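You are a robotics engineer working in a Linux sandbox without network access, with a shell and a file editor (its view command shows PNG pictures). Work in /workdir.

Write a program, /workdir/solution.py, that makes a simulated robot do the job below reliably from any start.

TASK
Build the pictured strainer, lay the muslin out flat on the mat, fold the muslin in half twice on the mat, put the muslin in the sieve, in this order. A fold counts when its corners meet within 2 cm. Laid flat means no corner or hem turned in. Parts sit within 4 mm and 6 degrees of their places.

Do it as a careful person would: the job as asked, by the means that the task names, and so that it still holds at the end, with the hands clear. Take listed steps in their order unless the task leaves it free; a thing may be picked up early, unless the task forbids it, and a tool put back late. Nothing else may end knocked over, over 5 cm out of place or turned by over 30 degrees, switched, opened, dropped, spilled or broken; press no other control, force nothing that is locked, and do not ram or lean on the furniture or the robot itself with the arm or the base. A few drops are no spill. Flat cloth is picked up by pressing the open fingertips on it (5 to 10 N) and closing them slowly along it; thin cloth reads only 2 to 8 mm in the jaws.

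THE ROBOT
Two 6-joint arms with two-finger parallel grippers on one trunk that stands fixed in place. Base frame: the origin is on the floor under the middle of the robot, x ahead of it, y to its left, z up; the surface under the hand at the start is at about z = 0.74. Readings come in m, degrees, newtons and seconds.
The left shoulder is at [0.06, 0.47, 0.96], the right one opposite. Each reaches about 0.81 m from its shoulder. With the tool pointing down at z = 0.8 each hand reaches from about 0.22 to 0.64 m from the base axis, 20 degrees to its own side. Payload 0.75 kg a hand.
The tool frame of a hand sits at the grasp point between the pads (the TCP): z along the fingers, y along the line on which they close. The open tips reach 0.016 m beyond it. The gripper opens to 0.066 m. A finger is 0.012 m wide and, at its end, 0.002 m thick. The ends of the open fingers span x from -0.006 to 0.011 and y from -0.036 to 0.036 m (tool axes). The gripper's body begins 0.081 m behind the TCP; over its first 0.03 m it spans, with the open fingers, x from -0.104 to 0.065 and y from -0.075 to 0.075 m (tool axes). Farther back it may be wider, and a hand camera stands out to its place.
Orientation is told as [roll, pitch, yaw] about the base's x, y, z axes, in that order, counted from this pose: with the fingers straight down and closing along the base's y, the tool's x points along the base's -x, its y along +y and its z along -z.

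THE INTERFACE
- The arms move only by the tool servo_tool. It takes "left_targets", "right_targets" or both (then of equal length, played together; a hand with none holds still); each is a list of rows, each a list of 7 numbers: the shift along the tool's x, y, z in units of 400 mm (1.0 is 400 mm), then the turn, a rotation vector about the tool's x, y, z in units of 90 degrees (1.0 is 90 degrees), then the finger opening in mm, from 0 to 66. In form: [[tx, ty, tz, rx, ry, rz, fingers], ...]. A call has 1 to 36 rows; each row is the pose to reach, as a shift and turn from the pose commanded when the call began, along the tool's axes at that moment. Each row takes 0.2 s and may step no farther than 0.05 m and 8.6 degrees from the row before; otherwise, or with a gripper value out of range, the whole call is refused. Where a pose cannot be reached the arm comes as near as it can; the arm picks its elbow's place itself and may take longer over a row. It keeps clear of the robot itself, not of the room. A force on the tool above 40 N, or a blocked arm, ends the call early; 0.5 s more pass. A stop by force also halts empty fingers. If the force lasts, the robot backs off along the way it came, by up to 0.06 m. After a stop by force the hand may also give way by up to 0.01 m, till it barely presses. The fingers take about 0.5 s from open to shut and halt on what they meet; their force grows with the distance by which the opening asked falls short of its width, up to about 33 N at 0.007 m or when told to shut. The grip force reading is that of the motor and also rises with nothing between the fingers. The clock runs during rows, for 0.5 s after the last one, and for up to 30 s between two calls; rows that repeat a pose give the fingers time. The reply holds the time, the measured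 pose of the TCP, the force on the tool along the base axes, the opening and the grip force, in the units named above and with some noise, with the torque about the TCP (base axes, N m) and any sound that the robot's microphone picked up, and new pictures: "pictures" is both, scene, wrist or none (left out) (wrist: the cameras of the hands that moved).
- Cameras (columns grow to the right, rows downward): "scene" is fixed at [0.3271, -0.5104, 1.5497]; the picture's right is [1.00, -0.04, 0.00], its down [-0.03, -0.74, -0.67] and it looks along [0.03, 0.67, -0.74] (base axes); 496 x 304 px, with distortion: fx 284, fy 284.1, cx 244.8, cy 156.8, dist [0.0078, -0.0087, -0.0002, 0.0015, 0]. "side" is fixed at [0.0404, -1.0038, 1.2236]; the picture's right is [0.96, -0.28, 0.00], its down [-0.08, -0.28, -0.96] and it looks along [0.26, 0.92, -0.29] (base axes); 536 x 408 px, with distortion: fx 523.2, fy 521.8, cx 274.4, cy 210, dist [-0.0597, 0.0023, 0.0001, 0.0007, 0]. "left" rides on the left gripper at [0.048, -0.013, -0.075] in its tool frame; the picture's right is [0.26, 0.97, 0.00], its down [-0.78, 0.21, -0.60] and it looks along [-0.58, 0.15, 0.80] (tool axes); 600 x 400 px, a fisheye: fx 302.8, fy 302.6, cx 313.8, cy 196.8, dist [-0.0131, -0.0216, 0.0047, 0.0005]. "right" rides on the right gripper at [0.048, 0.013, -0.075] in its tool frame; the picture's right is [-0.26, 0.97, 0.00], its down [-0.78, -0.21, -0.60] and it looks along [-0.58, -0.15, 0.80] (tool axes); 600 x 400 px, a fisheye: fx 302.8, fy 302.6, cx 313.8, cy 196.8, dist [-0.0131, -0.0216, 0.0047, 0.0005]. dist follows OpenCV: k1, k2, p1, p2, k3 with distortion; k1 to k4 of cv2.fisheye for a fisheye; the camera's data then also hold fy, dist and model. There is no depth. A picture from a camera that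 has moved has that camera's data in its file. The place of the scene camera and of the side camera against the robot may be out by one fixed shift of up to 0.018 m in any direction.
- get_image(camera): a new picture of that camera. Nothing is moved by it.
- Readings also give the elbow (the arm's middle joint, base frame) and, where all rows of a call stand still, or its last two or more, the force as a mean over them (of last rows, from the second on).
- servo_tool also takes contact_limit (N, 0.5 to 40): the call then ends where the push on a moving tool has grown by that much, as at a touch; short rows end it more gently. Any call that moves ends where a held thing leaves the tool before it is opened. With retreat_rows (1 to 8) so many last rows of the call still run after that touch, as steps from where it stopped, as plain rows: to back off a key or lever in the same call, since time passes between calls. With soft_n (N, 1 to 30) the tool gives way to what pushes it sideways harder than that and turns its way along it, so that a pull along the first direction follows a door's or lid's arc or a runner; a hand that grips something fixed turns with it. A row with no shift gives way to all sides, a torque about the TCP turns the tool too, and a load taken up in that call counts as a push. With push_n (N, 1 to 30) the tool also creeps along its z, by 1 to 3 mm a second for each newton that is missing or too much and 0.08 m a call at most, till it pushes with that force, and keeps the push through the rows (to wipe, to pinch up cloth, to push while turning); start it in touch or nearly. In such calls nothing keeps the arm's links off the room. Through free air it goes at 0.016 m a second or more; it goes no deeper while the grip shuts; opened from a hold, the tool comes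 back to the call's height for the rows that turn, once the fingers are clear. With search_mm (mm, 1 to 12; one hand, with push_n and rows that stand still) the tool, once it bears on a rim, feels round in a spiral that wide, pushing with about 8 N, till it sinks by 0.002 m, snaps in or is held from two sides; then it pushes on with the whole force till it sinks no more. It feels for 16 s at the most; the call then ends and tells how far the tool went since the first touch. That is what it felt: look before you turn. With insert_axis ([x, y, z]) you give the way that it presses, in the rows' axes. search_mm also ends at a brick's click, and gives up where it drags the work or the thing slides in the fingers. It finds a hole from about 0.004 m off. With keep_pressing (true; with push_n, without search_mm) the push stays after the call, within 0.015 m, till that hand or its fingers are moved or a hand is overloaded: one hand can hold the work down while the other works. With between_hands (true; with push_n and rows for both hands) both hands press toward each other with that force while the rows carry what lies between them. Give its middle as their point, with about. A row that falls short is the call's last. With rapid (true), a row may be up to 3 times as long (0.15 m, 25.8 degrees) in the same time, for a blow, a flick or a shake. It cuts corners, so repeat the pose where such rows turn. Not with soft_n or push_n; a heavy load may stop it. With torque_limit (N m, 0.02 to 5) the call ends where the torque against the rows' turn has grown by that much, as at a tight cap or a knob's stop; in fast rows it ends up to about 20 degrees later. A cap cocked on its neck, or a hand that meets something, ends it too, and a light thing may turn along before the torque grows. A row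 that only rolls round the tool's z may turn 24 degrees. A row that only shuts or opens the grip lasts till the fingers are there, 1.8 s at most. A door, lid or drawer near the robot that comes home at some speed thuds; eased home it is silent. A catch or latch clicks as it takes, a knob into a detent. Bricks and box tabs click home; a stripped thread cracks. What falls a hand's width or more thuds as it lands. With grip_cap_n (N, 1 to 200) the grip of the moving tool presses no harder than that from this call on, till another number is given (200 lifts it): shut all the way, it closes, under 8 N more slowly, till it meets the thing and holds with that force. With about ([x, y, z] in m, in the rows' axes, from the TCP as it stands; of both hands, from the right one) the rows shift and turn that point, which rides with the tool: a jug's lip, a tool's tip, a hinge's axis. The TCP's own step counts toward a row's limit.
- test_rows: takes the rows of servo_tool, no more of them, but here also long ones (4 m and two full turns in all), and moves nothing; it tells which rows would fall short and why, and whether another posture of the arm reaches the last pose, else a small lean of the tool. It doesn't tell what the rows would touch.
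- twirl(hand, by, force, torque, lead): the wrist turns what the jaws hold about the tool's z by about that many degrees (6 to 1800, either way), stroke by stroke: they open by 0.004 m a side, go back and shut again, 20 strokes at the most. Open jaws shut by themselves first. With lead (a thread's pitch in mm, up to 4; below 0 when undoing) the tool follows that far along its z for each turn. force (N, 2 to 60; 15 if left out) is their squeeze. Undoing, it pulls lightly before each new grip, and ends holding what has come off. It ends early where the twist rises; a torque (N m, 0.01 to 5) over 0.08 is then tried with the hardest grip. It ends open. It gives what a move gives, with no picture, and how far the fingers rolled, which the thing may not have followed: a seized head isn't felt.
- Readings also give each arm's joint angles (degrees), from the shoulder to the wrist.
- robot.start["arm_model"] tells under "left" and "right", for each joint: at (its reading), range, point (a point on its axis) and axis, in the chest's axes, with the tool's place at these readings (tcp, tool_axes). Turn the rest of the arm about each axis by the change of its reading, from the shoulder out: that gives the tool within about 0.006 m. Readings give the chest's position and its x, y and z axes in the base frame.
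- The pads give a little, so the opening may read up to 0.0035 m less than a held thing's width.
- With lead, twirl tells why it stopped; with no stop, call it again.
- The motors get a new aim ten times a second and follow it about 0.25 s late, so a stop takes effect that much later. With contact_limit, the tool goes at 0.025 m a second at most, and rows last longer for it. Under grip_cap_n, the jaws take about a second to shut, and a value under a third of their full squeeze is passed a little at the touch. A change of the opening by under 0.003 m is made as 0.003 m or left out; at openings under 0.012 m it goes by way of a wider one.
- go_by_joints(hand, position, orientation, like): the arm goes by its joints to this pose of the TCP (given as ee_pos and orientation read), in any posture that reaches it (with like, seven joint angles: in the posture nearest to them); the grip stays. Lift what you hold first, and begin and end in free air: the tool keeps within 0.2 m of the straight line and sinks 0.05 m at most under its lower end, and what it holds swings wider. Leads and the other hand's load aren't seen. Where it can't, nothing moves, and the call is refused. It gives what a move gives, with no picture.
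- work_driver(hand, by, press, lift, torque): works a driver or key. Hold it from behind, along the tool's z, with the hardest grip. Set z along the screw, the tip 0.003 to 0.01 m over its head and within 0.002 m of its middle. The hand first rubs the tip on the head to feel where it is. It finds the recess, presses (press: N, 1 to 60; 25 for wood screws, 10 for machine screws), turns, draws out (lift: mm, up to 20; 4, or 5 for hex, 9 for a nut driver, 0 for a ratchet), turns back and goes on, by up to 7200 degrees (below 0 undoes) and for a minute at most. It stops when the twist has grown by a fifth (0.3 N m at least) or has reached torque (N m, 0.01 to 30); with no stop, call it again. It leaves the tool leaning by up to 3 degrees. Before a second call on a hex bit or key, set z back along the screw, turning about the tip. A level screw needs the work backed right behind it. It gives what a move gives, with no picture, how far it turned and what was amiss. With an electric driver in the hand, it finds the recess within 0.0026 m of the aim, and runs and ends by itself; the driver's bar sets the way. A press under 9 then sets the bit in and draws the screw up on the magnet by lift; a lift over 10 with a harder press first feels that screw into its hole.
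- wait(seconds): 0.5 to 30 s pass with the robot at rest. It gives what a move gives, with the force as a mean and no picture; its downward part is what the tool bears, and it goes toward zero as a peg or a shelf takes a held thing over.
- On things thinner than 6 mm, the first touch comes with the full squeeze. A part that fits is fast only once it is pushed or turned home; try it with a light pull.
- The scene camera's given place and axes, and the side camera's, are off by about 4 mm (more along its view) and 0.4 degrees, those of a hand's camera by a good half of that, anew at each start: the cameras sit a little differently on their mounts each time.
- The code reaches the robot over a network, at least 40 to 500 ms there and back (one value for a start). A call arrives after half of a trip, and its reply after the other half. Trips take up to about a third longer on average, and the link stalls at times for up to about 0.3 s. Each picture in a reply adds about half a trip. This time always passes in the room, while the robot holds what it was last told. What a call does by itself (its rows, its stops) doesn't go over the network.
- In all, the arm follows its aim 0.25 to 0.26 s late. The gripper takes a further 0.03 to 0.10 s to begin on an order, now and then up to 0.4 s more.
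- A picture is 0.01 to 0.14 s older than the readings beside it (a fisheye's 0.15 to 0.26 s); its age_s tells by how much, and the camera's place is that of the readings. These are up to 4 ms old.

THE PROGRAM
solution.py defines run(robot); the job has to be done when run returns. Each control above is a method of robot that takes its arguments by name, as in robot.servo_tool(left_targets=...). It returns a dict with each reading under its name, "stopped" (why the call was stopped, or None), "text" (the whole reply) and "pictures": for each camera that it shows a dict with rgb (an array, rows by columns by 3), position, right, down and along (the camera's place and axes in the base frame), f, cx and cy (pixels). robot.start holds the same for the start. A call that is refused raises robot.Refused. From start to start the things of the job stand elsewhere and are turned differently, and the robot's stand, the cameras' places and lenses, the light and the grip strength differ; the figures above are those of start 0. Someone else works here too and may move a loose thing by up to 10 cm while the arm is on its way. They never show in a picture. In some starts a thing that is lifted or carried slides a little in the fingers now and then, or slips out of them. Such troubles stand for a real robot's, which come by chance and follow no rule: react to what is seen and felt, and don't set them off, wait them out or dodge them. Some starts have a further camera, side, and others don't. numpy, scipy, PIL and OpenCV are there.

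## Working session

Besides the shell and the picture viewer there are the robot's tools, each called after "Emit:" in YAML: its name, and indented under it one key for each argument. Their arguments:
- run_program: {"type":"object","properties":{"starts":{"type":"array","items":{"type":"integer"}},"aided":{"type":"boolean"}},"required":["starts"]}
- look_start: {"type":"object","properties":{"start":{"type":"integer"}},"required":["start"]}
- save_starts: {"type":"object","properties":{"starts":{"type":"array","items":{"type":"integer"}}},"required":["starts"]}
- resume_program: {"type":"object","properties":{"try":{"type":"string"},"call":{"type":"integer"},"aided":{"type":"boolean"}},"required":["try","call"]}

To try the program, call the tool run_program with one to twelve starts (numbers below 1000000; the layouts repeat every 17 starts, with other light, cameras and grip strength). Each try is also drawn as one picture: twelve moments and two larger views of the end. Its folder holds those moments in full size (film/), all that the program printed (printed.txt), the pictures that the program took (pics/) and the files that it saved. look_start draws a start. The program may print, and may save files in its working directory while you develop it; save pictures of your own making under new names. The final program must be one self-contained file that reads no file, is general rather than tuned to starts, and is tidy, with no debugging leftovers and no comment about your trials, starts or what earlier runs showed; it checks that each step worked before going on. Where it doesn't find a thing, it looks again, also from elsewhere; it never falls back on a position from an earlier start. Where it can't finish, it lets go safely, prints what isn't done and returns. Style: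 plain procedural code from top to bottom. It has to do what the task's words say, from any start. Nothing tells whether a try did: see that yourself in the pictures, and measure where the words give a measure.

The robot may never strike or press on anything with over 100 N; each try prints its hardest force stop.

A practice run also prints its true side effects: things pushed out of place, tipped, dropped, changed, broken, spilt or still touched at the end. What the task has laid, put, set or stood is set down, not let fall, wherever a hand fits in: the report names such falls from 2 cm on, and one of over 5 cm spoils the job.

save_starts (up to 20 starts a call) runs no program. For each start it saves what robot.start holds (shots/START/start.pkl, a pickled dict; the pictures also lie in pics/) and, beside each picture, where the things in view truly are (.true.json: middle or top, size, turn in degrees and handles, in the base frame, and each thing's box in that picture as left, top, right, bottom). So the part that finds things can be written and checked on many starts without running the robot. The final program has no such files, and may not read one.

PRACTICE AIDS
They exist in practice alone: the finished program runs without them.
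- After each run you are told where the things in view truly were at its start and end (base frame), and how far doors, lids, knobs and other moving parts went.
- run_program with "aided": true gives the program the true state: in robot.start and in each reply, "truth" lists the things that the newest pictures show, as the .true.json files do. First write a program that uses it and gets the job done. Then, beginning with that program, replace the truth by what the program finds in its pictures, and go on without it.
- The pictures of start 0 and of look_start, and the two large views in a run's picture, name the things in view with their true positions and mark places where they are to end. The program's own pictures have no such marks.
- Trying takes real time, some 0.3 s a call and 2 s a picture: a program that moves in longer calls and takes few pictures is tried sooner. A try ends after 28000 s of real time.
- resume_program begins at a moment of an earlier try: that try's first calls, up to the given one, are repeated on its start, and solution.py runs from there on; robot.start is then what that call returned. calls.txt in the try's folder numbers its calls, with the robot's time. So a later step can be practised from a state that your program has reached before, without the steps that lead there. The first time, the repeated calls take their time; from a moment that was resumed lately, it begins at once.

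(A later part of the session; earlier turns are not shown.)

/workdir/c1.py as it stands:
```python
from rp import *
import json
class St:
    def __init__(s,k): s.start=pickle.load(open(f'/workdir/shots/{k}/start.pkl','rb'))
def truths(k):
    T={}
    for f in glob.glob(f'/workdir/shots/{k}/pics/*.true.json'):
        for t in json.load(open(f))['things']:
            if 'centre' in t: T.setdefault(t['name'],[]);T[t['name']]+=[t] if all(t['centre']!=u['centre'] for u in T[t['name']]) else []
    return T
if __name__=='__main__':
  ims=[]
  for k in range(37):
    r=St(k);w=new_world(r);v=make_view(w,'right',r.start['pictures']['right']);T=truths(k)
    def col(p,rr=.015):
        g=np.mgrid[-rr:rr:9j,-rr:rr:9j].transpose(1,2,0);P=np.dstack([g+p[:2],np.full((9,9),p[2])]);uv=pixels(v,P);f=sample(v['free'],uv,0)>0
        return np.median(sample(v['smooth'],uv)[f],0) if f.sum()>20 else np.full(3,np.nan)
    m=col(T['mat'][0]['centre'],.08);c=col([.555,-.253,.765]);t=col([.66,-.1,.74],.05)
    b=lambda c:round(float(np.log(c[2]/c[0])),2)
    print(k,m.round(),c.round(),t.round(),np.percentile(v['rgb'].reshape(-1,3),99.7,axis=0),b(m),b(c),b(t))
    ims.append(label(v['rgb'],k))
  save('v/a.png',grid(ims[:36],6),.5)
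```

```bash
cd /workdir && cat src/30_vision.py src/35_filter.py src/40_space.py
```

```text
# ---------------------------------------------------------------- cameras

FINGER = np.array([[0.009, 0, 0.014], [0.009, 0.002, 0.014], [-0.004, 0, 0.016], [-0.004, 0.002, 0.016],
                   [0.021, 0.022, -0.041], [0.019, 0, -0.041], [-0.014, 0, -0.058], [-0.012, 0, -0.068],
                   [-0.012, 0.022, -0.068], [0.02, 0.022, -0.068]])
KNUCKLE = np.array([[0.0155 + 0.014 * np.cos(a), y, -0.055 + 0.014 * np.sin(a)]
                    for a in np.arange(12) * np.pi / 6 for y in (0, 0.024)]
                   + [[x, y, -0.072] for x in (-0.01, 0.026) for y in (0, 0.03)])


def project(view, points):
    """Pixels of points given in the frame of a fisheye camera."""
    radius = np.hypot(points[..., 0], points[..., 1]) + 1e-12
    angle, k = np.minimum(np.arctan2(radius, points[..., 2]), 1.5), view["dist"]
    square = angle * angle
    scale = angle * (1 + square * (k[0] + square * (k[1] + square * (k[2] + square * k[3])))) / radius
    return np.stack([view["f"] * scale * points[..., 0] + view["cx"],
                     view["fy"] * scale * points[..., 1] + view["cy"]], -1)


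def pixels(view, points):
    """Pixels of points given in the base frame."""
    return project(view, apply(inv(view["camera"]), points))


def sight_lines(view, uv):
    """Directions, in the base frame, in which pixels look."""
    x, y = (uv[..., 0] - view["cx"]) / view["f"], (uv[..., 1] - view["cy"]) / view["fy"]
    radius, k = np.hypot(x, y) + 1e-12, view["dist"]
    angle = radius
    for _ in range(6):
        angle = radius / (1 + k[0] * angle ** 2 + k[1] * angle ** 4 + k[2] * angle ** 6 + k[3] * angle ** 8)
    local = np.stack([np.sin(angle) * x / radius, np.sin(angle) * y / radius, np.cos(angle)], -1)
    return local @ view["camera"][:3, :3].T


def sample(image, uv, how=cv2.INTER_LINEAR):
    uv = uv.astype(np.float32)
    return cv2.remap(image, uv[..., 0], uv[..., 1], how)


def disc(radius):
    return cv2.getStructuringElement(cv2.MORPH_ELLIPSE, (2 * radius + 1, 2 * radius + 1))


def hide(view, points, margin=3):
    """Mark the convex body with these corners (camera frame) as blocking the view."""
    i, j = np.triu_indices(len(points), 1)
    dense = np.vstack([points[i] + (points[j] - points[i]) * share for share in np.linspace(0, 1, 7)])
    dense = dense[dense[:, 2] > 0.1 * np.linalg.norm(dense, axis=1)]
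    if len(dense) > 2:
        blocked = np.zeros_like(view["free"])
        cv2.fillConvexPoly(blocked, cv2.convexHull(project(view, dense).astype(np.int32)), 1)
        view["free"][cv2.dilate(blocked, disc(margin)) > 0] = 0


def mount(w, hand, state=None):
    """The pose of a hand's camera in its tool frame."""
    return w[hand]["mount"] @ from6(arm_errors(w, hand, state)[1])


def camera_pose(w, view, state=None):
    return tool(w, view["hand"], view["q"], state) @ mount(w, view["hand"], state)


def make_view(w, hand, picture):
    """A hand camera's picture with its pose and the mask of what the fingers leave free."""
    view = dict(picture, hand=hand, q=w[hand]["q"], opening=w[hand]["opening"])
    view["smooth"] = cv2.GaussianBlur(picture["rgb"].astype(np.float32), (0, 0), 0.7)
    rows, columns = np.indices(picture["rgb"].shape[:2])
    view["free"] = (np.hypot(columns - view["cx"], rows - view["cy"]) < view["f"]).astype(np.uint8)
    view["camera"] = camera_pose(w, view)
    for side in (-1, 1):
        for body in (FINGER, KNUCKLE):
            hide(view, apply(inv(mount(w, hand)), (body + [0, view["opening"] / 2, 0]) * [1, side, 1]), 5)
    return view


def look(w, hand):
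    return make_view(w, hand, w["robot"].get_image(camera=hand)["pictures"][hand])


def viewpoint(w, hand, target, distance, yaw=0.0, pitch=0.3, roll=0.0, ahead=0.33):
    """The tool's pose from which its camera sees the target this far off, a little ahead of the fingertips."""
    R = tool_axes(yaw, pitch, roll)
    in_tool = w[hand]["mount"][:3, 3] + distance * np.array([-np.sin(ahead), 0.0, np.cos(ahead)])
    return pose(R, np.asarray(target, float) - R @ (in_tool * [1, 0, 1]))


# ---------------------------------------------------------------- outlines
# An outline is an array of rows: a point, the tangent there (counter-clockwise round the thing,
# as the camera sees it), and the way in which the colour changes outward (zero for any way).

ANY, BRIGHTER = np.zeros(3), np.ones(3) / 3 ** 0.5
BLUER = np.array([-1.0, 0.0, 1.0]) / 2 ** 0.5
GREENER = np.array([-1.0, 2.0, -1.0]) / 6 ** 0.5


def line(a, b, colour, step=0.005):
    a, b = np.asarray(a, float), np.asarray(b, float)
    count = max(int(np.linalg.norm(b - a) / step), 2)
    share = (np.arange(count)[:, None] + 0.5) / count
    return np.c_[a + share * (b - a), np.tile(unit(b - a), (count, 1)), np.tile(colour, (count, 1))]


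def circle(middle, radius, colour, count=24):
    angle = (np.arange(count) + 0.5) * 2 * np.pi / count
    out = np.c_[np.cos(angle), np.sin(angle), np.zeros(count)]
    return np.c_[np.asarray(middle) + radius * out, np.cross(UP, out), np.tile(colour, (count, 1))]


def facing(outline, eye):
    """Which points of a level outline have their outer side turned to the eye."""
    return (np.cross(outline[:, 3:6], UP) * (eye - outline[:, :3])).sum(1) > 0


def rectangle(half_x, half_y, z, colour, step=0.005):
    corners = np.array([[half_x, half_y, z], [-half_x, half_y, z], [-half_x, -half_y, z], [half_x, -half_y, z]])
    return np.vstack([line(corners[k - 1], corners[k], colour, step) for k in range(4)])


def silhouette(top, height, eye):
    """The outline of an upright solid with this top edge: its foot on the near side, its top on the far."""
    outline = top.copy()
    outline[facing(top, eye), 2] -= height
    return outline


def flanks(radius, low, high, eye, colour, step=0.003):
    """The two straight edges of an upright cylinder's outline."""
    spread_angle = np.arccos(min(radius / np.hypot(eye[0], eye[1]), 1.0))
    right, left = (radius * heading(bearing(eye) + side * spread_angle) for side in (1, -1))
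    return np.vstack([line(right + UP * low, right + UP * high, colour, step),
                      line(left + UP * high, left + UP * low, colour, step)])


def find_edges(view, T, outline, reach):
    """Look for each outline point's edge up to `reach` pixels across it; T puts the outline in the camera frame."""
    points = apply(T, outline[:, :3])
    uv = project(view, points)
    along = unit(project(view, points + 1e-4 * outline[:, 3:6] @ T[:3, :3].T) - uv)
    out = along[:, ::-1] * [-1, 1]
    offsets = np.arange(-reach - 1, reach + 1.1, 0.5)
    grid = uv[:, None] + offsets[None, :, None] * out[:, None]
    profile = sum(sample(view["smooth"], grid + k * along[:, None], cv2.INTER_CUBIC) for k in (-1, 0, 1)) / 3
    free = sample(view["free"], grid, cv2.INTER_NEAREST) > 0
    change = profile[:, 2:] - profile[:, :-2]
    strength = np.where(outline[:, 6:].any(1)[:, None], (change * outline[:, None, 6:]).sum(2),
                        np.linalg.norm(change, axis=2))
    before, here, after = strength[:, :-2], strength[:, 1:-1], strength[:, 2:]
    offsets = offsets[2:-2]
    peaks = (here > before) & (here >= after) & (here > 3.0) & free[:, :-4] & free[:, 4:]
    score = np.sqrt(np.abs(here)) * peaks * np.exp(-0.5 * (offsets / reach) ** 2)
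    best = np.arange(len(uv)), score.argmax(1)
    offset = offsets[best[1]] + 0.25 * (before - after)[best] / np.minimum((before - 2 * here + after)[best], -1e-6)
    seen = free[:, free.shape[1] // 2] & (points[:, 2] > 0)
    return uv + offset[:, None] * out, out, seen & (score[best] > 0), seen


def fit_outline(view, guess, shape, doubt, reaches):
    """Fit a thing's pose in the camera frame to the picture's edges, given a guess and its covariance."""
    T, prior = guess, np.linalg.inv(doubt)
    information, error, seen = np.zeros((6, 6)), np.zeros(0), np.zeros(0)
    for reach in reaches:
        outline = shape(inv(T)[:3, 3])
        edge, out, found, seen = find_edges(view, T, outline, reach)

        def errors(trial):
            return ((project(view, apply(trial, outline[found, :3])) - edge[found]) * out[found]).sum(1)

        for _ in range(3):
            error = errors(T)
            J = np.stack([(errors(T @ from6(d * 1e-6)) - error) / 1e-6 for d in np.eye(6)], 1)
            weight = 1 / (1 + (error / (0.25 * reach)) ** 2) / (0.35 * reach) ** 2
            information = J.T @ (J * weight[:, None])
            T = T @ from6(-np.linalg.solve(information + prior, J.T @ (weight * error) + prior @ to6(inv(guess) @ T)))
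        error = errors(T)
    hits = int((np.abs(error) < 0.8).sum())
    return {"pose": T, "information": information, "hits": hits, "share": hits / max(seen.sum(), 1)}


# ---------------------------------------------------------------- calibration
# One Kalman filter holds, for each arm, its six joint errors, the error of its camera's mount
# and that of its height over the table, and for each thing that stands upright its place (x, y, z of its top) and its turn.

ARM_DOUBT = np.r_[np.radians([0.8, 0.8, 0.8, 2.0, 2.0, 2.0]), [0.003] * 3, np.radians([0.3] * 3), 0.008]
JITTER = spread([0.0004] * 3, np.radians([0.1] * 3))


def new_world(robot):
    start = robot.start
    w = {"robot": robot, "state": np.zeros(26), "doubt": spread(ARM_DOUBT, ARM_DOUBT), "slots": {}, "blocks": {}}
    for hand in HANDS:
        w[hand] = new_arm(start, hand)
    take_readings(w, start)
    for hand in HANDS:
        picture = start["pictures"][hand]
        left, _, right = np.linalg.svd(np.c_[picture["right"], picture["down"], picture["along"]])
        w[hand]["mount"] = inv(w[hand]["read"]) @ pose(left @ right, picture["position"])
        w[hand]["aim"] = w[hand]["read"]
    return w


def place_of(w, name, state=None):
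    first = w["slots"][name]
    return upright(*(w["state"] if state is None else state)[first:first + 4])


def assume(w, name, T, across=0.015, height=0.0004, turn=0.1):
    """Start afresh with a thing at about this pose."""
    if name not in w["slots"]:
        w["slots"][name] = len(w["state"])
        w["state"], w["doubt"] = np.pad(w["state"], (0, 4)), np.pad(w["doubt"], (0, 4))
    own = slice(w["slots"][name], w["slots"][name] + 4)
    w["state"][own] = [*T[:3, 3], yaw_of(T)]
    w["doubt"][own, :] = w["doubt"][:, own] = 0
    w["doubt"][own, own] = spread([across, across, height, turn])


def loosen(w, name, across, turn):
    """Allow for a thing having been nudged."""
    own = slice(w["slots"][name], w["slots"][name] + 4)
    w["doubt"][own, own] += spread([across, across, 0.0, turn])


def linearise(w, view, predict, state):
    """A predicted pose in the camera frame, how it changes with the state, and its scatter from picture to picture."""
    T = predict(state)
    J = np.zeros((6, len(state)))
    first = 13 * HANDS.index(view["hand"])
    for k in [*range(first, first + 13), *range(26, len(state))]:
        nudged = state.copy()
        nudged[k] += 1e-6
        J[:, k] = to6(inv(T) @ predict(nudged)) / 1e-6
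    in_tool = mount(w, view["hand"], state) @ T
    wrist = pose(p=(0, 0, -0.1))
    G = np.stack([to6(inv(in_tool) @ wrist @ from6(d * 1e-6) @ inv(wrist) @ in_tool) / 1e-6 for d in np.eye(6)], 1)
    return T, J, G @ JITTER @ G.T


def reaches_for(view, T, doubt, shape):
    """Search widths in pixels, from what the doubt allows down to a fine one."""
    points = shape(inv(T)[:3, 3])[::7, :3]
    root = np.linalg.cholesky(doubt + 1e-14 * np.eye(6))
    shifts = [project(view, apply(T @ from6(column), points)) - project(view, apply(T, points)) for column in root.T]
    width = 2.5 * np.median(np.sqrt(sum((shift ** 2).sum(1) for shift in shifts)))
    return [reach for reach in (18, 12, 8, 5) if reach < 1.5 * width] + [4, 3, 2, 2]


def absorb(w, view, predict, fit, scattered=True):
    """Update the filter with a fitted pose, unless it is too far from what was expected."""
    state = w["state"].copy()
    for _ in range(3):
        T, J, scatter = linearise(w, view, predict, state)
        weight = fit["information"] @ np.linalg.inv(np.eye(6) + scattered * scatter @ fit["information"])
        weight = weight @ np.linalg.inv(np.eye(6) + J @ w["doubt"] @ J.T @ weight)
        surprise = to6(inv(T) @ fit["pose"]) + J @ (state - w["state"])
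        gain = w["doubt"] @ J.T @ weight
        state = w["state"] + gain @ surprise
    fit["surprise"] = float(surprise @ weight @ surprise)
    if fit["surprise"] > 45:
        return False
    doubt = w["doubt"] - gain @ J @ w["doubt"]
    w["state"], w["doubt"] = state, (doubt + doubt.T) / 2
    view["camera"] = camera_pose(w, view)
    return True


def observe(w, view, name, shape, share=0.6, hits=25):
    """Fit an upright thing where it is expected in the view, and learn from it; tell whether it was there."""
    def predict(state):
        return inv(camera_pose(w, view, state)) @ place_of(w, name, state)

    guess, J, scatter = linearise(w, view, predict, w["state"])
    doubt = J @ w["doubt"] @ J.T + scatter
    fit = fit_outline(view, guess, shape, doubt, reaches_for(view, guess, doubt, shape))
    good = fit["share"] >= share and fit["hits"] >= hits and absorb(w, view, predict, fit)
    w["last_fit"] = fit  # DEV
    print("observe", name, view["hand"], good, fit["hits"], round(fit["share"], 2), round(fit.get("surprise", -1), 1), w["state"][w["slots"][name]:][:4])  # DEV
    return good



# ---------------------------------------------------------------- room to move

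TIP = np.array([0.002, 0.0, 0.015])
HAND_BALLS = np.array([[0.003, 0, -0.015, 0.016], [0.003, -0.02, -0.05, 0.024], [0.003, 0.02, -0.05, 0.024],
                       [0, -0.052, -0.088, 0.028], [0, 0, -0.088, 0.03], [0, 0.052, -0.088, 0.028],
                       [0.045, 0, -0.086, 0.024], [-0.05, 0, -0.13, 0.026], [-0.092, 0, -0.122, 0.03],
                       [0, 0, -0.13, 0.042], [0, 0, -0.17, 0.04], [0, 0, -0.2, 0.04]])


def at_tip(R, point):
    """The tool's pose with these axes and its fingertips at the point."""
    return pose(R, np.asarray(point, float) - R @ TIP)


def tip_of(T):
    return apply(T, TIP)


def leaning(yaw, way, lean):
    """Tool axes with the fingers pointing down and, by the angle `lean`, toward the bearing `way`."""
    return rot(heading(way - np.pi / 2) * lean) @ tool_axes(yaw)


def outward(w, hand, point):
    return bearing(np.asarray(point) - w[hand]["points"][1])


def arm_balls(w, hand, T):
    """Balls (x, y, z, radius) that cover the hand at T and its forearm."""
    shoulder, wrist = w[hand]["points"][1], apply(T, [0, 0, -0.2])
    span = wrist - shoulder
    rise = np.sqrt(max(0.303 ** 2 - span @ span / 4, 0.0))
    elbow = shoulder + span / 2 + rise * unit(UP - unit(span) * unit(span)[2])
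    forearm = wrist + np.linspace(0.15, 1.0, 6)[:, None] * (elbow - wrist)
    return np.vstack([np.c_[apply(T, HAND_BALLS[:, :3]), HAND_BALLS[:, 3]], np.c_[forearm, np.full(6, 0.045)]])


def room_left(balls, blocks):
    """The least gap between the balls and upright blocks, each given as (pose of its top, half length, half width)."""
    gaps = [balls[3:, 2] - balls[3:, 3] - TABLE]
    for top, half_x, half_y in blocks:
        local = apply(inv(top), balls[:, :3])
        beyond = np.c_[np.abs(local[:, :2]) - [half_x, half_y], local[:, 2]]
        gaps.append(np.linalg.norm(np.maximum(beyond, 0), axis=1) - balls[:, 3])
    return min(gap.min() for gap in gaps)


def gap_between(a, b):
    return (np.linalg.norm(a[:, None, :3] - b[None, :, :3], axis=2) - a[:, None, 3] - b[None, :, 3]).min()


def fits(w, hand, T, margin=0.012):
    """Whether the arm can hold the tool at T with joints to spare, clear of what stands on the table."""
    if np.linalg.norm(apply(T, [0, 0, -0.2]) - w[hand]["points"][1]) > 0.585:
        return False
    return room_left(arm_balls(w, hand, T), w["blocks"].values()) > margin and reachable(w[hand], T)


def hold_pose(w, hand, point, yaw, least=0.0):
    """The most upright pose that fits with the fingertips at the point and this yaw, or None."""
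    way = outward(w, hand, point)
    for lean in np.radians(np.arange(0, 66, 5)):
        for turn in (0.0, np.pi, 0.8, -0.8, 2.3, -2.3) if 0 < lean < 0.55 else (0.0,):
            T = at_tip(leaning(yaw, way + turn, lean), point)
            if lean >= least and fits(w, hand, T):
                return T
    return None


def watch_pose(w, hand, target, turn, distance, least=0.0, ahead=0.3):
    """A pose that fits, from which the hand's camera looks down on the target as steeply as it can."""
    way = outward(w, hand, target)
    in_tool = w[hand]["mount"][:3, 3] + distance * np.array([-np.sin(ahead), 0.0, np.cos(ahead)])
    for lean in np.arange(least, 1.1, 0.07):
        R = rot(heading(way - np.pi / 2) * lean) @ tool_axes(way + turn, ahead)
        T = pose(R, np.asarray(target, float) - R @ in_tool)
        if fits(w, hand, T, 0.03):
            return T
    return None


def park(w, hand):
    return pose(tool_axes(-SIDES[hand] * 1.3, -0.2), [0.32, SIDES[hand] * 0.33, 1.05])


def clearance(w, poses):
    """The least gap that the hands, at these poses or where they are, leave to each other and to what stands there."""
    balls = [arm_balls(w, hand, poses[hand] if hand in poses else tool(w, hand)) for hand in HANDS]
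    return min(gap_between(*balls), *(room_left(own, w["blocks"].values()) for own in balls))


def tightest(w, starts, route):
    paths, still = lay_path(w, starts, route, 0.04), {hand: tool(w, hand) for hand in HANDS}
    return min(clearance(w, {**still, **dict(zip(paths, poses))}) for poses in zip(*paths.values()))


def travel(w, goals, then=None, **options):
    """Take the hands to their goals through free air, by a detour if the straight way is too tight."""
    starts = {hand: tool(w, hand) for hand in goals}
    enough, routes = min(0.02, clearance(w, goals) - 0.002, clearance(w, starts) - 0.002), []
    for aside, up in ((0, 0), (0.04, 0), (0, 0.06), (0.08, 0), (0.06, 0.08), (0.12, 0.04), (0, 0.16), (0.12, 0.16)):
        route = {hand: [shifted(T, [0, SIDES[hand] * aside, up]) for T in (starts[hand], goal) if aside or up] + [goal]
                 for hand, goal in goals.items()}
        routes.append((tightest(w, starts, route), route))
        if routes[-1][0] >= enough:
            break
    route = max(routes, key=lambda pair: pair[0])[1]
    if max(r[0] for r in routes) < enough: print("TIGHT", max(r[0] for r in routes))  # DEV
    return move_hands(w, {hand: route[hand] + (then[hand] if then else []) for hand in goals}, **{"step": 0.042, **options})


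def watch(w, poses):
    """Go to these poses with open fingers and take a view from each."""
    travel(w, poses, grip=OPEN, pictures="wrist")
    return [make_view(w, hand, w["reply"]["pictures"][hand]) for hand in poses]
```

```bash
cd /workdir && cat src/45_map.py src/60_cloth.py src/65_handle.py
```

```text
# ---------------------------------------------------------------- the table from above
# A map is an array over the table: its rows run along x and its columns along y.

CELL = 0.0015
MAP_START, MAP_END = np.array([0.18, -0.48]), np.array([0.78, 0.86])
MAP_XY = np.stack(np.meshgrid(*map(np.arange, MAP_START, MAP_END, [CELL, CELL]), indexing="ij"), -1)


def overhead(view, z):
    """The view's colours laid on the map at height z, and which cells it sees."""
    coarse = MAP_START + CELL * (np.stack(np.indices(-(-np.array(MAP_XY.shape[:2]) // 4)), -1) * 4 + 1.5)
    local = apply(inv(view["camera"]), np.dstack([coarse, np.full(coarse.shape[:2], z)]))
    uv = cv2.resize(project(view, local), None, fx=4, fy=4)[:MAP_XY.shape[0], :MAP_XY.shape[1]]
    near = np.linalg.norm(MAP_XY - view["camera"][:2, 3], axis=2) < 2.0 * (view["camera"][2, 3] - z)
    return sample(view["smooth"], uv), (sample(view["free"], uv, cv2.INTER_NEAREST) > 0) & near


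def covered(T, half_x, half_y):
    """The cells inside a rectangle."""
    local = (MAP_XY - T[:2, 3]) @ T[:2, :2]
    return (np.abs(local[..., 0]) < half_x) & (np.abs(local[..., 1]) < half_y)


def tidy(mask, opening=2, closing=2):
    mask = cv2.morphologyEx(mask.astype(np.uint8), cv2.MORPH_OPEN, disc(opening))
    return cv2.morphologyEx(mask, cv2.MORPH_CLOSE, disc(closing))


def patches(mask):
    """The outlines of a map's patches, counter-clockwise and in metres, largest first, each with its area."""
    found = []
    for contour in cv2.findContours(mask.astype(np.uint8), cv2.RETR_EXTERNAL, cv2.CHAIN_APPROX_NONE)[0]:
        points = MAP_START + CELL * contour[:, 0, ::-1]
        area = cv2.contourArea(points.astype(np.float32), True)
        found.append((abs(area), points if area > 0 else points[::-1]))
    return sorted(found, key=lambda patch: -patch[0])


def hide_surroundings(w, view):
    """Mask the other arm and the things that stand on the table."""
    to_camera = inv(view["camera"])
    other = HANDS[1 - HANDS.index(view["hand"])]
    for *middle, radius in arm_balls(w, other, tool(w, other)):
        hide(view, apply(to_camera, middle + 1.4 * radius * np.vstack([np.eye(3), -np.eye(3)])))
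    for top, half_x, half_y in w["blocks"].values():
        corners = [[x, y, z] for x in (-half_x, half_x) for y in (-half_y, half_y) for z in (0, TABLE - top[2, 3])]
        hide(view, apply(to_camera @ top, corners))


# ---------------------------------------------------------------- seeing the muslin

SIDE = 0.24
MAT_TOP, MAT_HALF = 0.744, 0.15


def mat_shape(eye):
    return silhouette(rectangle(MAT_HALF, MAT_HALF, 0, BLUER, 0.01), 0.004, eye)


def cloth_cells(w, view):
    """Which cells show muslin in this view, and which can be judged at all."""
    hide_surroundings(w, view)
    colour, seen = overhead(view, MAT_TOP + 0.001)
    mat = place_of(w, "mat")
    on_mat, off_mat = covered(mat, MAT_HALF - 0.005, MAT_HALF - 0.005), ~covered(mat, MAT_HALF + 0.005, MAT_HALF + 0.005)
    red, blueness = colour[..., 0], colour[..., 2] - colour[..., 0]
    if (seen & off_mat).sum() < 200:
        blue, table_red = 60.0, 180.0
    else:
        blue = np.percentile(blueness[seen & off_mat], 65)
        table_red = np.median(red[seen & off_mat & (blueness > 0.6 * blue)])
    dark = table_red / 1.36
    if (seen & on_mat).sum() > 2000:
        dark = min(np.percentile(red[seen & on_mat], 15) * 1.05, dark * 1.15)
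    white = np.percentile(red[seen], 99.5) if seen.any() else 255.0
    pale = blueness < 0.42 * blue
    bright = red > dark + max(0.4 * (white - dark), 0.2 * dark)
    cloth = np.where(on_mat, bright, pale & np.where(off_mat, red > 0.6 * dark, bright))
    return cloth, seen & (on_mat | (table_red < 232) & (MAP_XY[..., 0] > TABLE_EDGE))


def find_cloth(w, views):
    """The muslin's outline as all these views agree on it, or None."""
    votes = [cloth_cells(w, view) for view in views]
    judged = np.any([seen for _, seen in votes], 0)
    mask = tidy(np.all([cloth | ~seen for cloth, seen in votes], 0) & judged)
    for area, points in patches(mask):
        cells = tuple(np.round((points - MAP_START) / CELL).astype(int).T)
        cut = cv2.dilate(np.pad(~judged, 1, constant_values=True).astype(np.uint8), disc(3))[1:-1, 1:-1][cells] > 0
        if 0.08 < area / SIDE ** 2 < 1.25 and cut.mean() < 0.45 and np.ptp(points, axis=0).max() < 1.6 * SIDE:
            return {"outline": evenly(points), "share": area / SIDE ** 2, "cut": points[cut],
                    "middle": np.r_[middle_of(points), MAT_TOP]}
    return None


def middle_of(points):
    moments = cv2.moments(points.astype(np.float32))
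    return np.array([moments["m10"], moments["m01"]]) / moments["m00"]


def evenly(points, step=0.002):
    """A closed outline, smoothed and cut into equal steps."""
    points = sum(np.roll(points, k, 0) for k in (-1, 0, 1)) / 3
    closed = np.vstack([points, points[:1]])
    length = np.r_[0, np.cumsum(np.linalg.norm(np.diff(closed, axis=0), axis=1))]
    return np.stack([np.interp(np.arange(0, length[-1], step), length, closed[:, k]) for k in (0, 1)], 1)


def fit_line(points):
    """A point on the best line, its direction along the points' order, and their scatter about it."""
    middle = points.mean(0)
    _, sizes, axes = np.linalg.svd(points - middle, full_matrices=False)
    return middle, axes[0] * np.sign(axes[0] @ (points[-1] - points[0])), sizes[1] / np.sqrt(len(points))


def cross2(a, b):
    return a[..., 0] * b[..., 1] - a[..., 1] * b[..., 0]


def jutting_points(cloth):
    """The places where the outline juts out, each with the way into the cloth and how much it is like a true corner."""
    outline, found = cloth["outline"], []
    before, after = unit(outline - np.roll(outline, 9, 0)), unit(np.roll(outline, -9, 0) - outline)
    turn = np.arctan2(cross2(before, after), (before * after).sum(1))
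    for k in np.flatnonzero((turn > 0.45) & (turn >= np.max([np.roll(turn, k) for k in range(-9, 10)], 0))):
        if len(cloth["cut"]) and np.linalg.norm(cloth["cut"] - outline[k], axis=1).min() < 0.008:
            continue
        _, first, rough_first = fit_line(np.roll(outline, -k, 0)[-20:-2])
        _, second, rough_second = fit_line(np.roll(outline, -k, 0)[3:21])
        angle = np.arctan2(cross2(first, second), first @ second)
        likeness = np.exp(-((angle - np.pi / 2) / 0.4) ** 2 - (max(rough_first, rough_second) / 0.003) ** 2
                          - (max(angle - turn[k], 0) / 0.5) ** 2)
        found.append({"point": np.r_[outline[k], MAT_TOP], "inward": bearing(after[k] - before[k] + second - first),
                      "turn": turn[k], "likeness": likeness, "index": k})
    return found


# ---------------------------------------------------------------- handling the muslin

PINCH_OPENING, PINCH_INSET = 36.0, 0.014


def surface_at(w, point):
    local = apply(inv(place_of(w, "mat")), point)
    return MAT_TOP if np.abs(local[:2]).max() < MAT_HALF else TABLE


def pinch_poses(w, hand, jut, inset=PINCH_INSET):
    """Poses for pinching the muslin at a point of its outline, best first, each with its cost."""
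    middle = jut["point"] + inset * heading(jut["inward"])
    middle[2] = surface_at(w, middle) + 0.001
    way, options = outward(w, hand, middle), []
    for skew in np.radians([0, 15, -15, 30, -30, 45, -45]):
        for flip in (0, np.pi):
            yaw = way + wrap(jut["inward"] + skew + flip - np.pi / 2 - way)
            for lean in np.radians(np.arange(-50, 51, 10)):
                cost = (skew / 0.5) ** 2 + (lean / 0.6) ** 2 + 0.1 * (yaw - way) ** 2
                options.append((cost, raised(at_tip(tool_axes(yaw, lean), middle), 0.006 * abs(np.sin(lean)))))
    found = []
    for cost, T in sorted(options, key=lambda option: option[0]):
        if len(found) < 12 and fits(w, hand, T) and fits(w, hand, raised(T, 0.04)):
            found.append((cost, T))
    return found


def pinch(w, poses):
    """Press the open fingertips on the muslin, close them along it and lift a little; tell which hands hold it."""
    travel(w, {hand: raised(T, 0.1) for hand, T in poses.items()}, {hand: [raised(T, 0.012)] for hand, T in poses.items()},
           grip=PINCH_OPENING, learn=True)
    move_hands(w, {hand: [raised(T, 0.001)] for hand, T in poses.items()}, step=0.006)
    for h, T in poses.items(): print('before', h, miss_of(w, h, T, TIP) * 1e3, np.degrees(split_turn(w[h], T)))  # DEV
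    for openings in ([PINCH_OPENING] * 4, [*np.linspace(PINCH_OPENING, 0, 6)[1:], 0.0]):
        play(w, {hand: [w[hand]["aim"]] * len(openings) for hand in poses}, dict.fromkeys(poses, openings), push_n=6)
        for h, T in poses.items(): print('pressed', h, miss_of(w, h, T, TIP) * 1e3, w[h]['force'], w[h]['opening'])  # DEV
    for hand in poses:
        w[hand]["pinched_at"] = tip_of(tool(w, hand))
    move_hands(w, {hand: [raised(tool(w, hand), 0.035)] for hand in poses}, step=0.015)
    print('lifted', [w[h]['opening'] for h in poses])  # DEV
    return [hand for hand in poses if holds_cloth(w, hand)]


def holds_cloth(w, hand):
    return w[hand]["opening"] > 0.0007


def let_go(w, hands, away=np.zeros(3)):
    """Open the fingers and draw them off the muslin."""
    play(w, {hand: [w[hand]["aim"]] * 3 for hand in hands}, dict.fromkeys(hands, [10.0, 16.0, 16.0]))
    move_hands(w, {hand: [shifted(tool(w, hand), away + UP * 0.004), shifted(tool(w, hand), away + UP * 0.08)]
                   for hand in hands})


def look_at_cloth(w, target):
    """Find the muslin near the target, with both cameras if both hands reach there."""
    views = []
    for turn, distance in ((1.75, 0.42), (0.2, 0.38), (-1.0, 0.38)):
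        poses = {hand: watch_pose(w, hand, target, -SIDES[hand] * turn, distance, 0.42 if turn > 1 else 0.0) for hand in HANDS}
        if turn < 1 or target[1] < -0.15 or poses["left"] is None:
            poses["left"] = park(w, "left")
        if poses["right"] is None:
            poses["right"] = park(w, "right")
        new = watch(w, poses)
        for view in new:
            observe(w, view, "mat", mat_shape)
        views += new
        cloth = find_cloth(w, views)
        if cloth is not None and len(cloth["cut"]) < 8:
            break
        if cloth is not None:
            target = cloth["middle"]
    return cloth


def draw_out(w, cloth):
    """Lift the muslin by one point of its outline, and lay it out lengthwise over the mat."""
    mat = place_of(w, "mat")[:3, 3]
    options = []
    for hand in HANDS:
        for jut in jutting_points(cloth):
            options += [(cost - jut["turn"] - jut["likeness"] + w["chance"].uniform(0, 0.5), hand, T)
                        for cost, T in pinch_poses(w, hand, jut)[:1]]
    _, hand, T = min(options, key=lambda option: option[0])
    other = HANDS[1 - HANDS.index(hand)]
    travel(w, {other: park(w, other)})
    if not pinch(w, {hand: T}):
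        return let_go(w, [hand])
    yaw, along = split_turn(w[hand], T)[2], np.array([0.0, SIDES[hand], 0.0])
    first = mat + [0.0, -0.04, 0.0]
    points = [tip_of(T) + UP * 0.25, first - 0.13 * along + UP * 0.35, first - 0.13 * along + UP * 0.27,
              first + 0.1 * along + UP * 0.05, first + 0.15 * along + UP * 0.008]
    move(w, hand, *[hold_pose(w, hand, point, yaw) for point in points], step=0.03)
    let_go(w, [hand], 0.015 * along)


def lay_poses(w, yaws, width, ahead, height):
    """Poses of both hands `width` apart over the mat, so far ahead of its middle and so high, or None."""
    mat = place_of(w, "mat")
    frame = upright(*mat[:3, 3], wrap(yaw_of(mat), np.pi / 2))
    left = min(width / 2 - 0.008, 0.105)
    poses = {hand: hold_pose(w, hand, apply(frame, [ahead, left - (hand == "right") * width, height]), yaws[hand])
             for hand in HANDS}
    if any(T is None for T in poses.values()):
        return None
    for least in np.arange(0, 0.8, 0.1):
        if gap_between(*[arm_balls(w, hand, poses[hand]) for hand in HANDS]) > 0.012:
            return poses
        poses["right"] = hold_pose(w, "right", tip_of(poses["right"]), yaws["right"], least)
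        if poses["right"] is None:
            break
    return None


def plan_spread(w, juts):
    """How both hands pinch these two points, and the yaws with which they lay the muslin down, or None."""
    square = wrap(yaw_of(place_of(w, "mat")), np.pi / 2) + np.pi / 2
    span = juts["left"]["point"] - juts["right"]["point"]
    swing, width = wrap(square - bearing(span)), np.linalg.norm(span) - 0.02
    options = {hand: [] for hand in HANDS}
    for hand in HANDS:
        for cost, T in pinch_poses(w, hand, juts[hand]):
            yaw = split_turn(w[hand], T)[2] + swing
            options[hand].append((cost, T, yaw + wrap(square - yaw, np.pi)))
    refused = set()
    for left, right in sorted(((a, b) for a in options["left"] for b in options["right"]), key=lambda p: p[0][0] + p[1][0]):
        yaws = {"left": left[2], "right": right[2]}
        key = round(left[2], 2), round(right[2], 2)
        if key in refused or gap_between(arm_balls(w, "left", left[1]), arm_balls(w, "right", right[1])) < 0.015:
            continue
        hanging = lay_poses(w, yaws, width, -0.115, 0.006) and lay_poses(w, yaws, width, 0.16, 0.28)
        plan = {"pinch": {"left": left[1], "right": right[1]}, "yaws": yaws, "width": width,
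                "cost": left[0] + right[0] + swing ** 2}
        if not hanging:
            refused.add(key)
        elif tightest(w, plan["pinch"], carry_route(w, plan, hanging)) > 0.005:
            return plan
    return None


def carry_route(w, plan, hanging):
    return {hand: [raised(plan["pinch"][hand], 0.17), hanging[hand]] for hand in HANDS}


def choose_spread(w, cloth):
    """The plan for the two points of the outline that are most like the ends of one hem, or None."""
    juts, pairs = jutting_points(cloth), []
    for left in juts:
        for right in juts:
            span = left["point"] - right["point"]
            length = np.linalg.norm(span)
            if length > 0.15 and span[1] > -0.05:
                aside = cross2(unit(span), cloth["outline"] - right["point"][:2])
                hem = min(aside.max(), -aside.min()) < 0.02 and abs(length - SIDE) < 0.025
                score = (left["likeness"] + right["likeness"] + 0.3 * (left["turn"] + right["turn"])
                         + 3 * hem * min(left["likeness"], right["likeness"]) - ((length - SIDE) / 0.05) ** 2)
                pairs.append((score + w["chance"].uniform(0, 0.2), {"left": left, "right": right}, hem))
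    best = None
    for score, pair, hem in sorted(pairs, key=lambda pair: -pair[0]):
        if best is not None and score < best["score"]:
            break
        plan = plan_spread(w, pair)
        if plan is not None and (best is None or score - 0.2 * plan["cost"] > best["score"]):
            best = dict(plan, score=score - 0.2 * plan["cost"], pair=pair,
                        hem=hem and min(jut["likeness"] for jut in pair.values()) > 0.3)
    return best


def hands_apart(w):
    return np.linalg.norm(tip_of(tool(w, "left")) - tip_of(tool(w, "right")))


def spread_out(w, plan):
    """Lift the muslin with both hands, draw it taut, and lay it down by trailing it toward the robot."""
    holding = pinch(w, plan["pinch"])
    if len(holding) < 2:
        move_hands(w, {hand: [raised(plan["pinch"][hand], 0.006)] for hand in HANDS}, step=0.015)
        return let_go(w, HANDS)
    yaws, width = plan["yaws"], np.linalg.norm(w["left"]["pinched_at"] - w["right"]["pinched_at"]) - 0.01
    top = 0.265 if plan["hem"] else 0.3
    hanging = lay_poses(w, yaws, width, 0.16, top)
    move_hands(w, carry_route(w, plan, hanging), step=0.03, pictures="scene")
    cloth_state(w, "hanging")  # DEV
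    along, lags = unit(tip_of(hanging["left"]) - tip_of(hanging["right"])), []
    for extra in np.arange(0.012, 0.2, 0.012):
        move_hands(w, {hand: [shifted(hanging[hand], SIDES[hand] * along * extra / 2)] for hand in HANDS}, step=0.006)
        lags.append(width + extra - hands_apart(w))
        print("stretch", round(width + extra, 4), round(lags[-1] * 1e3, 1), w["left"]["force"], w["right"]["force"], w["left"]["opening"], w["right"]["opening"])  # DEV
        if lags[-1] > 0.009 or hands_apart(w) > 1.4 * SIDE or not all(holds_cloth(w, hand) for hand in HANDS):
            break
    width = hands_apart(w) - 0.004
    w["robot"].get_image(camera="side" if "side" in w["robot"].start["pictures"] else "scene")  # DEV
    stations = [lay_poses(w, yaws, width, ahead, height)
                for ahead, height in ((0.16, top), (0.12, 0.19), (-0.05, 0.045), (-0.115, 0.006))]
    move_hands(w, {hand: [poses[hand] for poses in stations if poses] for hand in HANDS}, step=0.02, pictures="scene")
    cloth_state(w, "down")  # DEV
    let_go(w, HANDS, -0.015 * heading(wrap(yaw_of(place_of(w, "mat")), np.pi / 2)))
```

```bash
cd /workdir && cat devc.py dev.py t5.py mk fake.py rp.py
```

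```text
LAYOUT = {(0.409, 0.009): 0, (0.404, 0.049): 1, (0.41, 0.046): 2, (0.428, 0.028): 3, (0.417, 0.051): 4, (0.396, 0.011): 5, (0.397, 0.057): 6, (0.42, 0.081): 7, (0.381, 0.051): 8, (0.424, 0.059): 9, (0.388, 0.019): 10, (0.423, 0.035): 11, (0.439, 0.06): 12, (0.403, 0.031): 13, (0.408, 0.027): 14, (0.409, 0.026): 15, (0.433, 0.051): 16}
rad = np.radians
def truth(w, name):
    return [t for t in w["reply"].get("truth", []) if t["name"] == name and "centre" in t]
MAT_SHAPE = lambda e: silhouette(rectangle(.15, .15, 0, BLUER, .01), .004, e)
def cloth_state(w, tag=""):
    for t in truth(w, "muslin"):
        c = np.array(t["own_corners"]); w["true_corners"] = c
        print("  cloth", tag, t["own_corners"], t.get("lies_open"), t.get("top_z"), np.linalg.norm(c - np.roll(c, -1, 0), axis=1).round(3))
        return c
    print("  cloth", tag, "not in view"); return w["true_corners"]

def show_map(w, views, cloth, tr=(), box=(.18, .7, -.36, .26)):
    col = np.zeros(MAP_XY.shape[:2] + (3,)); n = np.zeros(MAP_XY.shape[:2])
    for v in views:
        c, s = overhead(v, .745); col += c * s[..., None]; n += s
    im = np.ascontiguousarray((col / np.maximum(n, 1)[..., None]).clip(0, 255).astype(np.uint8))
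    P = lambda p: tuple(np.round((np.asarray(p[:2]) - MAP_START) / CELL).astype(int)[::-1].tolist())
    if cloth:
        for p in cloth['outline']: cv2.circle(im, P(p), 0, (255, 0, 0))
        for j in jutting_points(cloth):
            cv2.line(im, P(j['point']), P(j['point'] + .02 * heading(j['inward'])), (0, 160, 0), 1); cv2.circle(im, P(j['point']), int(2 + 6 * j['likeness']), (0, 160, 0), 1)
    for t in tr:
        if t['name'] == 'muslin':
            for c in t['own_corners']: cv2.drawMarker(im, P(c), (255, 0, 255), cv2.MARKER_TILTED_CROSS, 7)
    w["_map"] = (im, P, box, "%.2f" % cloth['share'] if cloth else '-')
def save_map(w, marks=(), text=""):
    im, P, box, t = w.pop("_map"); im = im.copy()
    for p in marks: cv2.circle(im, P(p), 10, (0, 0, 255), 2)
    a, b = P([box[0], box[2]]), P([box[1], box[3]])
    im = np.ascontiguousarray(im[a[1]:b[1], a[0]:b[0]][::-1, ::-1]); cv2.putText(im, "%d: %s %s" % (len(_LOG), t, text), (4, 18), 0, .55, (255, 0, 0), 2)
    cv2.imwrite("map_%03d.png" % len(_LOG), im[..., ::-1])
_find_cloth = find_cloth
def find_cloth(w, views):
    c = _find_cloth(w, views); show_map(w, views, c, w["reply"].get("truth", [])); return c
_pinch = pinch
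def pinch(w, poses, *a, **k):
    if "_map" in w: save_map(w, [tip_of(T) for T in poses.values()])
    r = _pinch(w, poses, *a, **k); cloth_state(w, "pinched"); return r
def checkpoint(w, tag):
    print("checkpoint", tag); _pickle.dump({k: v for k, v in w.items() if k not in ("robot", "reply", "_map", "last_fit")}, open("ck_%03d.pkl" % len(_LOG), "wb"))
def aided_start(robot):
    w = new_world(robot); w["chance"] = np.random.default_rng(int(robot.start["left_ee_pos"][0] * 1e4)); w["true_corners"] = None
    mat, base = truth(w, "mat")[0], truth(w, "strainer base")[0]; w["var"] = LAYOUT[tuple(mat["centre"][:2])]
    for hand in HANDS: reset_aim(w, hand)
    assume(w, "mat", upright(*mat["centre"][:2], .744, wrap(rad(mat["yaw"]), np.pi / 2)), .0004, .0004, .005)
    w["blocks"]["strainer"] = (upright(*base["centre"][:2], .868, rad(base["yaw"])), .122, .096)
    w["blocks"]["sieve"] = (upright(*base["centre"][:2], .892, rad(base["yaw"])), .088, .088)
    m = place_of(w, "mat")[:3, 3]
    for v in watch(w, {h: watch_pose(w, h, m, SIDES[h] * 1.0, .33, .55) for h in HANDS}): observe(w, v, "mat", mat_shape)
    for v in watch(w, {h: watch_pose(w, h, m, -SIDES[h] * 1.75, .4, .42) for h in HANDS}): observe(w, v, "mat", mat_shape)
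    return w

# ---- development wrapper
import pickle as _pickle, traceback as _tb, time as _time, builtins as _b
_LOG = []
_OUT = []
_NOW = {"t": 0}
def print(*a):
    _OUT.append("[%3d %5.1f] " % (len(_LOG), _NOW["t"]) + " ".join(str(np.round(x, 4)) if isinstance(x, (np.ndarray, float)) else str(x) for x in a))
def _strip(r):
    r = dict(r); r["pictures"] = {c: {k: v for k, v in p.items() if k != "rgb"} for c, p in r.get("pictures", {}).items()}
    return r
class _Rec:
    def __init__(s, robot): s.r = robot; s.start = robot.start; s.Refused = robot.Refused
    def __getattr__(s, name):
        def call(**k):
            try: r = getattr(s.r, name)(**k)
            except s.Refused as e:
                _LOG.append((name, k, {"refused": str(e)})); print("REFUSED", name, str(e)); raise
            _LOG.append((name, k, _strip(r))); _NOW["t"] = r.get("t", _NOW["t"])
            if r.get("stopped"): print("stopped:", r["stopped"])
            return r
        return call
_run = run
def run(robot):
    np.set_printoptions(precision=4, suppress=True, linewidth=200)
    t0 = _time.time(); c0 = _time.process_time()
    try: _run(_Rec(robot))
    except Exception: _OUT.append(_tb.format_exc()); _b.print(_OUT[-1][-400:])
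    _pickle.dump((_strip(robot.start), _LOG), open("log.pkl", "wb"))
    open("log.txt", "w").write("\n".join(_OUT) + "\n")
    _b.print("wall %.0f cpu %.0f" % (_time.time() - t0, _time.process_time() - c0), _OUT[-1][-150:] if _OUT else "")

def run(robot):
    w = aided_start(robot); m = place_of(w, "mat")[:3, 3]
    target = np.array([.52, -.22, MAT_TOP])
    for k in range(5):
        checkpoint(w, k)
        cloth = look_at_cloth(w, target); cloth_state(w, "seen %.2f" % cloth["share"])
        if k == 4: break
        plan = choose_spread(w, cloth) if cloth["middle"][1] > -.15 else None
        if plan: print("plan", plan["score"], plan["hem"], plan["width"], np.degrees(list(plan["yaws"].values()))); spread_out(w, plan)
        else: draw_out(w, cloth)
        target = m + [0, -.03, 0] if cloth_state(w).mean(0)[1] > -.15 else cloth["middle"]
    save_map(w)
#!/bin/bash
cat src/[1-8]*.py devc.py "$@" dev.py > solution.py && python3 -c "import ast;ast.parse(open('solution.py').read())"
"""a kinematic stand-in for the robot, to catch slips in the code before a real try"""
import sys,pickle,numpy as np,cv2,os,json,glob
src=open('/workdir/solution.py').read();G={};exec(compile(src,'solution.py','exec'),G);globals().update({k:v for k,v in G.items() if k not in('print','__builtins__')})
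from c1 import truths
class Fake:
    class Refused(Exception): pass
    def __init__(s,k,poly):
        s.start=pickle.load(open(f'/workdir/shots/{k}/start.pkl','rb'));s.T=truths(k);s.start['truth']=[t for v in s.T.values() for t in v]
        s.w=new_world(s);s.aim={h:s.w[h]['read'] for h in HANDS};s.op={h:.066 for h in HANDS};s.t=0;s.polys=poly;s.n=0;s.q={h:s.w[h]['q'] for h in HANDS}
    def pic(s,h):
        p=dict(s.start['pictures'][h]);p['camera']=s.pose[h]@s.w[h]['mount'];uv=np.stack(np.indices((400,600))[::-1],-1).astype(float)
        d=sight_lines(p,uv);o=p['camera'][:3,3];P=o+d*((.744-o[2])/np.minimum(d[...,2],-1e-3))[...,None]
        m=s.T['mat'][0];L=apply(inv(upright(*m['centre'],np.radians(m['yaw']))),P);im=np.zeros((400,600,3),np.uint8)+np.uint8([150,190,215]);im[np.abs(L[...,:2]).max(2)<.15]=110
        poly=np.array(s.polys[min(s.n,len(s.polys)-1)]);poly=poly+(m['centre'][:2] if s.n else 0)
        im[(cross2(np.roll(poly,-1,0)-poly,P[...,None,:2]-poly)>0).all(2)]=245;p['rgb']=im;del p['camera'];return p
    def reply(s,hands=(),pictures='none'):
        r={'t':s.t,'stopped':None,'text':'','truth':s.start['truth']};s.pose={}
        for h in HANDS:
            q=solve_joints(s.w[h],s.aim[h],s.q[h])
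            if q is None: q=s.q[h];r['text']+=h+' hand out of reach'
            if ((q<s.w[h]['range'][:,0])|(q>s.w[h]['range'][:,1])).any(): print('JOINT LIMIT',h,np.degrees(q))
            s.q[h]=q;q=q+softness(s.w[h],q)[0];T=s.pose[h]=chain(s.w[h],q)[0];R=T[:3,:3]@DOWN
            r.update({h+'_ee_pos':T[:3,3],h+'_orientation':np.degrees([np.arctan2(R[2,1],R[2,2]),-np.arcsin(R[2,0]),np.arctan2(R[1,0],R[0,0])]),h+'_joint angles':np.insert(np.degrees(q),2,0),h+'_opening':s.op[h],h+'_wrist_force':[0,0,0]})
        r['pictures']={h:s.pic(h) for h in hands} if pictures in('wrist','both') else {}
        return r
    def go_by_joints(s,hand,position,orientation,like):
        r,p,y=np.radians(orientation);s.aim[hand]=pose(tool_axes(y,p,r),position);s.t+=1;return s.reply()
    def get_image(s,camera): return {'pictures':{camera:s.pic(camera)} if camera in HANDS else {}}
    def wait(s,seconds): return s.reply()
    def servo_tool(s,pictures='none',**k):
        hs=[h for h in HANDS if h+'_targets' in k];A={h:s.aim[h] for h in hs};was=min(s.op.values());worst=np.ones(2)
        for i in range(len(k[hs[0]+'_targets'])):
            for h in hs:
                r=np.array(k[h+'_targets'][i]);T=A[h]@from6(np.r_[r[:3]*.4,r[3:6]*np.pi/2]);d=to6(inv(s.aim[h])@T)
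                assert np.linalg.norm(d[:3])<.05*(1+2*k.get('rapid',0)) and np.linalg.norm(d[3:])<.15*(1+2*k.get('rapid',0)),d
                s.aim[h]=T;s.op[h]=max(r[6]/1e3,.0016);q=solve_joints(s.w[h],T,s.q[h]);s.q[h]=s.q[h] if q is None else q
            B={h:arm_balls(s.w,h,s.aim[h]) for h in HANDS};g=gap_between(*B.values())
            b=s.T['strainer base'][0];rl=room_left(B['left'],[(upright(*b['centre'][:2],.868,np.radians(b['yaw'])),.122,.096),(upright(*b['centre'][:2],.892,np.radians(b['yaw'])),.088,.088)])
            worst=np.minimum(worst,[g,rl])
            s.t+=.2
        if worst.min()<0: print('CLASH call',len(G['_LOG']),worst)
        if was<.003 and min(s.op.values())>.003: s.n+=1
        s.t+=.7;return s.reply(hs,pictures)
POLY=[[[.5,-.29],[.62,-.3],[.63,-.22],[.54,-.18],[.49,-.23]],[[0,-.19],[.06,.03],[0,.12],[-.04,.04]],[[-.12,-.14],[.1,-.12],[.13,.11],[-.12,.1]],[[-.12,-.13],[.12,-.13],[.12,.11],[-.12,.11]]]
if __name__=='__main__':
    os.makedirs('/tmp/fk',exist_ok=True);os.chdir('/tmp/fk')
    for k in map(int,sys.argv[1:]):
        G['_LOG'].clear();G['_OUT'].clear();print('start',k);G['run'](Fake(k,POLY))
"""load the library and logged runs offline"""
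import glob, pickle, os, sys
exec(''.join(open(f).read() for f in sorted(glob.glob('/workdir/src/[1-8]*.py'))))
np.set_printoptions(precision=4,suppress=True,linewidth=190)
def load(run):
    if not os.path.isdir(run): run=glob.glob(f'/workdir/runs/{run}*')[0]
    s,L=pickle.load(open(run+'/log.pkl','rb'))
    files={c:sorted(glob.glob(f'{run}/pics/*_{c}.png')) for c in('left','right','scene','side')}
    need={c:sum(c in r.get('pictures',{}) for r in [s]+[l[2] for l in L]) for c in files}
    files={c:f[len(f)-need[c]:] for c,f in files.items()}
    for r in [s]+[l[2] for l in L]:
        for c,p in r.get('pictures',{}).items():
            p['file']=files[c].pop(0);p['rgb']=cv2.imread(p['file'])[...,::-1].copy()
    return s,L
class Replay:
    class Refused(Exception): pass
    class End(BaseException): pass
    def __init__(s,run,upto=None): s.start,s.L=load(run);s.k=0;s.upto=upto or len(s.L)
    def __getattr__(s,name):
        def call(**k):
            if s.k>=s.upto: raise s.End('end')
            n,kk,r=s.L[s.k]
            if n!=name: raise s.End(f'diverged at {s.k}: {name} vs {n}')
            s.k+=1
            if 'refused' in r: raise s.Refused(r['refused'])
            return r
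        return call
def mmdeg(v): return np.r_[v[:3]*1e3,np.degrees(v[3:])].round(2)
def save(name,img,scale=1):
    if scale!=1: img=cv2.resize(img,None,fx=scale,fy=scale,interpolation=cv2.INTER_CUBIC if scale>1 else cv2.INTER_AREA)
    cv2.imwrite(name,img[...,::-1] if img.ndim==3 else img)
def grid(ims,cols):
    h=max(i.shape[0] for i in ims);w=max(i.shape[1] for i in ims)
    M=np.zeros((h*((len(ims)+cols-1)//cols),w*cols,3),np.uint8)
    for k,i in enumerate(ims): M[k//cols*h:k//cols*h+i.shape[0],k%cols*w:k%cols*w+i.shape[1]]=i if i.ndim==3 else i[...,None]
    return M
def draw(view,T,E,im=None,col=(255,0,0),sc=1):
    im=cv2.resize(view['rgb'],None,fx=sc,fy=sc,interpolation=cv2.INTER_CUBIC) if im is None else im
    for u in project(view,apply(T,E[:,:3])): cv2.circle(im,tuple(int(round((v+.5)*sc-.5)) for v in u),1 if sc>1.5 else 0,col,-1)
    return im
def label(im,t):
    im=im.copy();cv2.putText(im,str(t),(4,18),0,.6,(255,0,0),2);return im
```

```bash
cd /workdir && ls runs/ runs/009*/ | head -60; ls v | tail -30; ls runs | wc -l
```

```text
runs/:
002_start1
003_start1
003_start4
004_start1
004_start4
005_start6
007_start0
008_start0
008_start1
008_start2
008_start3
008_start4
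008_start5
009_start0
009_start1
009_start11
009_start12
009_start2
009_start3
009_start4
009_start6

runs/009_start0/:
calls.txt
ck_004.pkl
ck_015.pkl
ck_028.pkl
ck_042.pkl
ck_058.pkl
film
film.png
log.pkl
log.txt
map_008.png
map_019.png
map_029.png
map_043.png
map_060.png
pics
printed.txt
solution.py

runs/009_start1/:
calls.txt
ck_004.pkl
ck_015.pkl
ck_026.pkl
ck_037.pkl
ck_048.pkl
film
film.png
log.pkl
log.txt
map_008.png
map_019.png
map_030.png
map_041.png
map_051.png
pics
a.png
b.png
21
```

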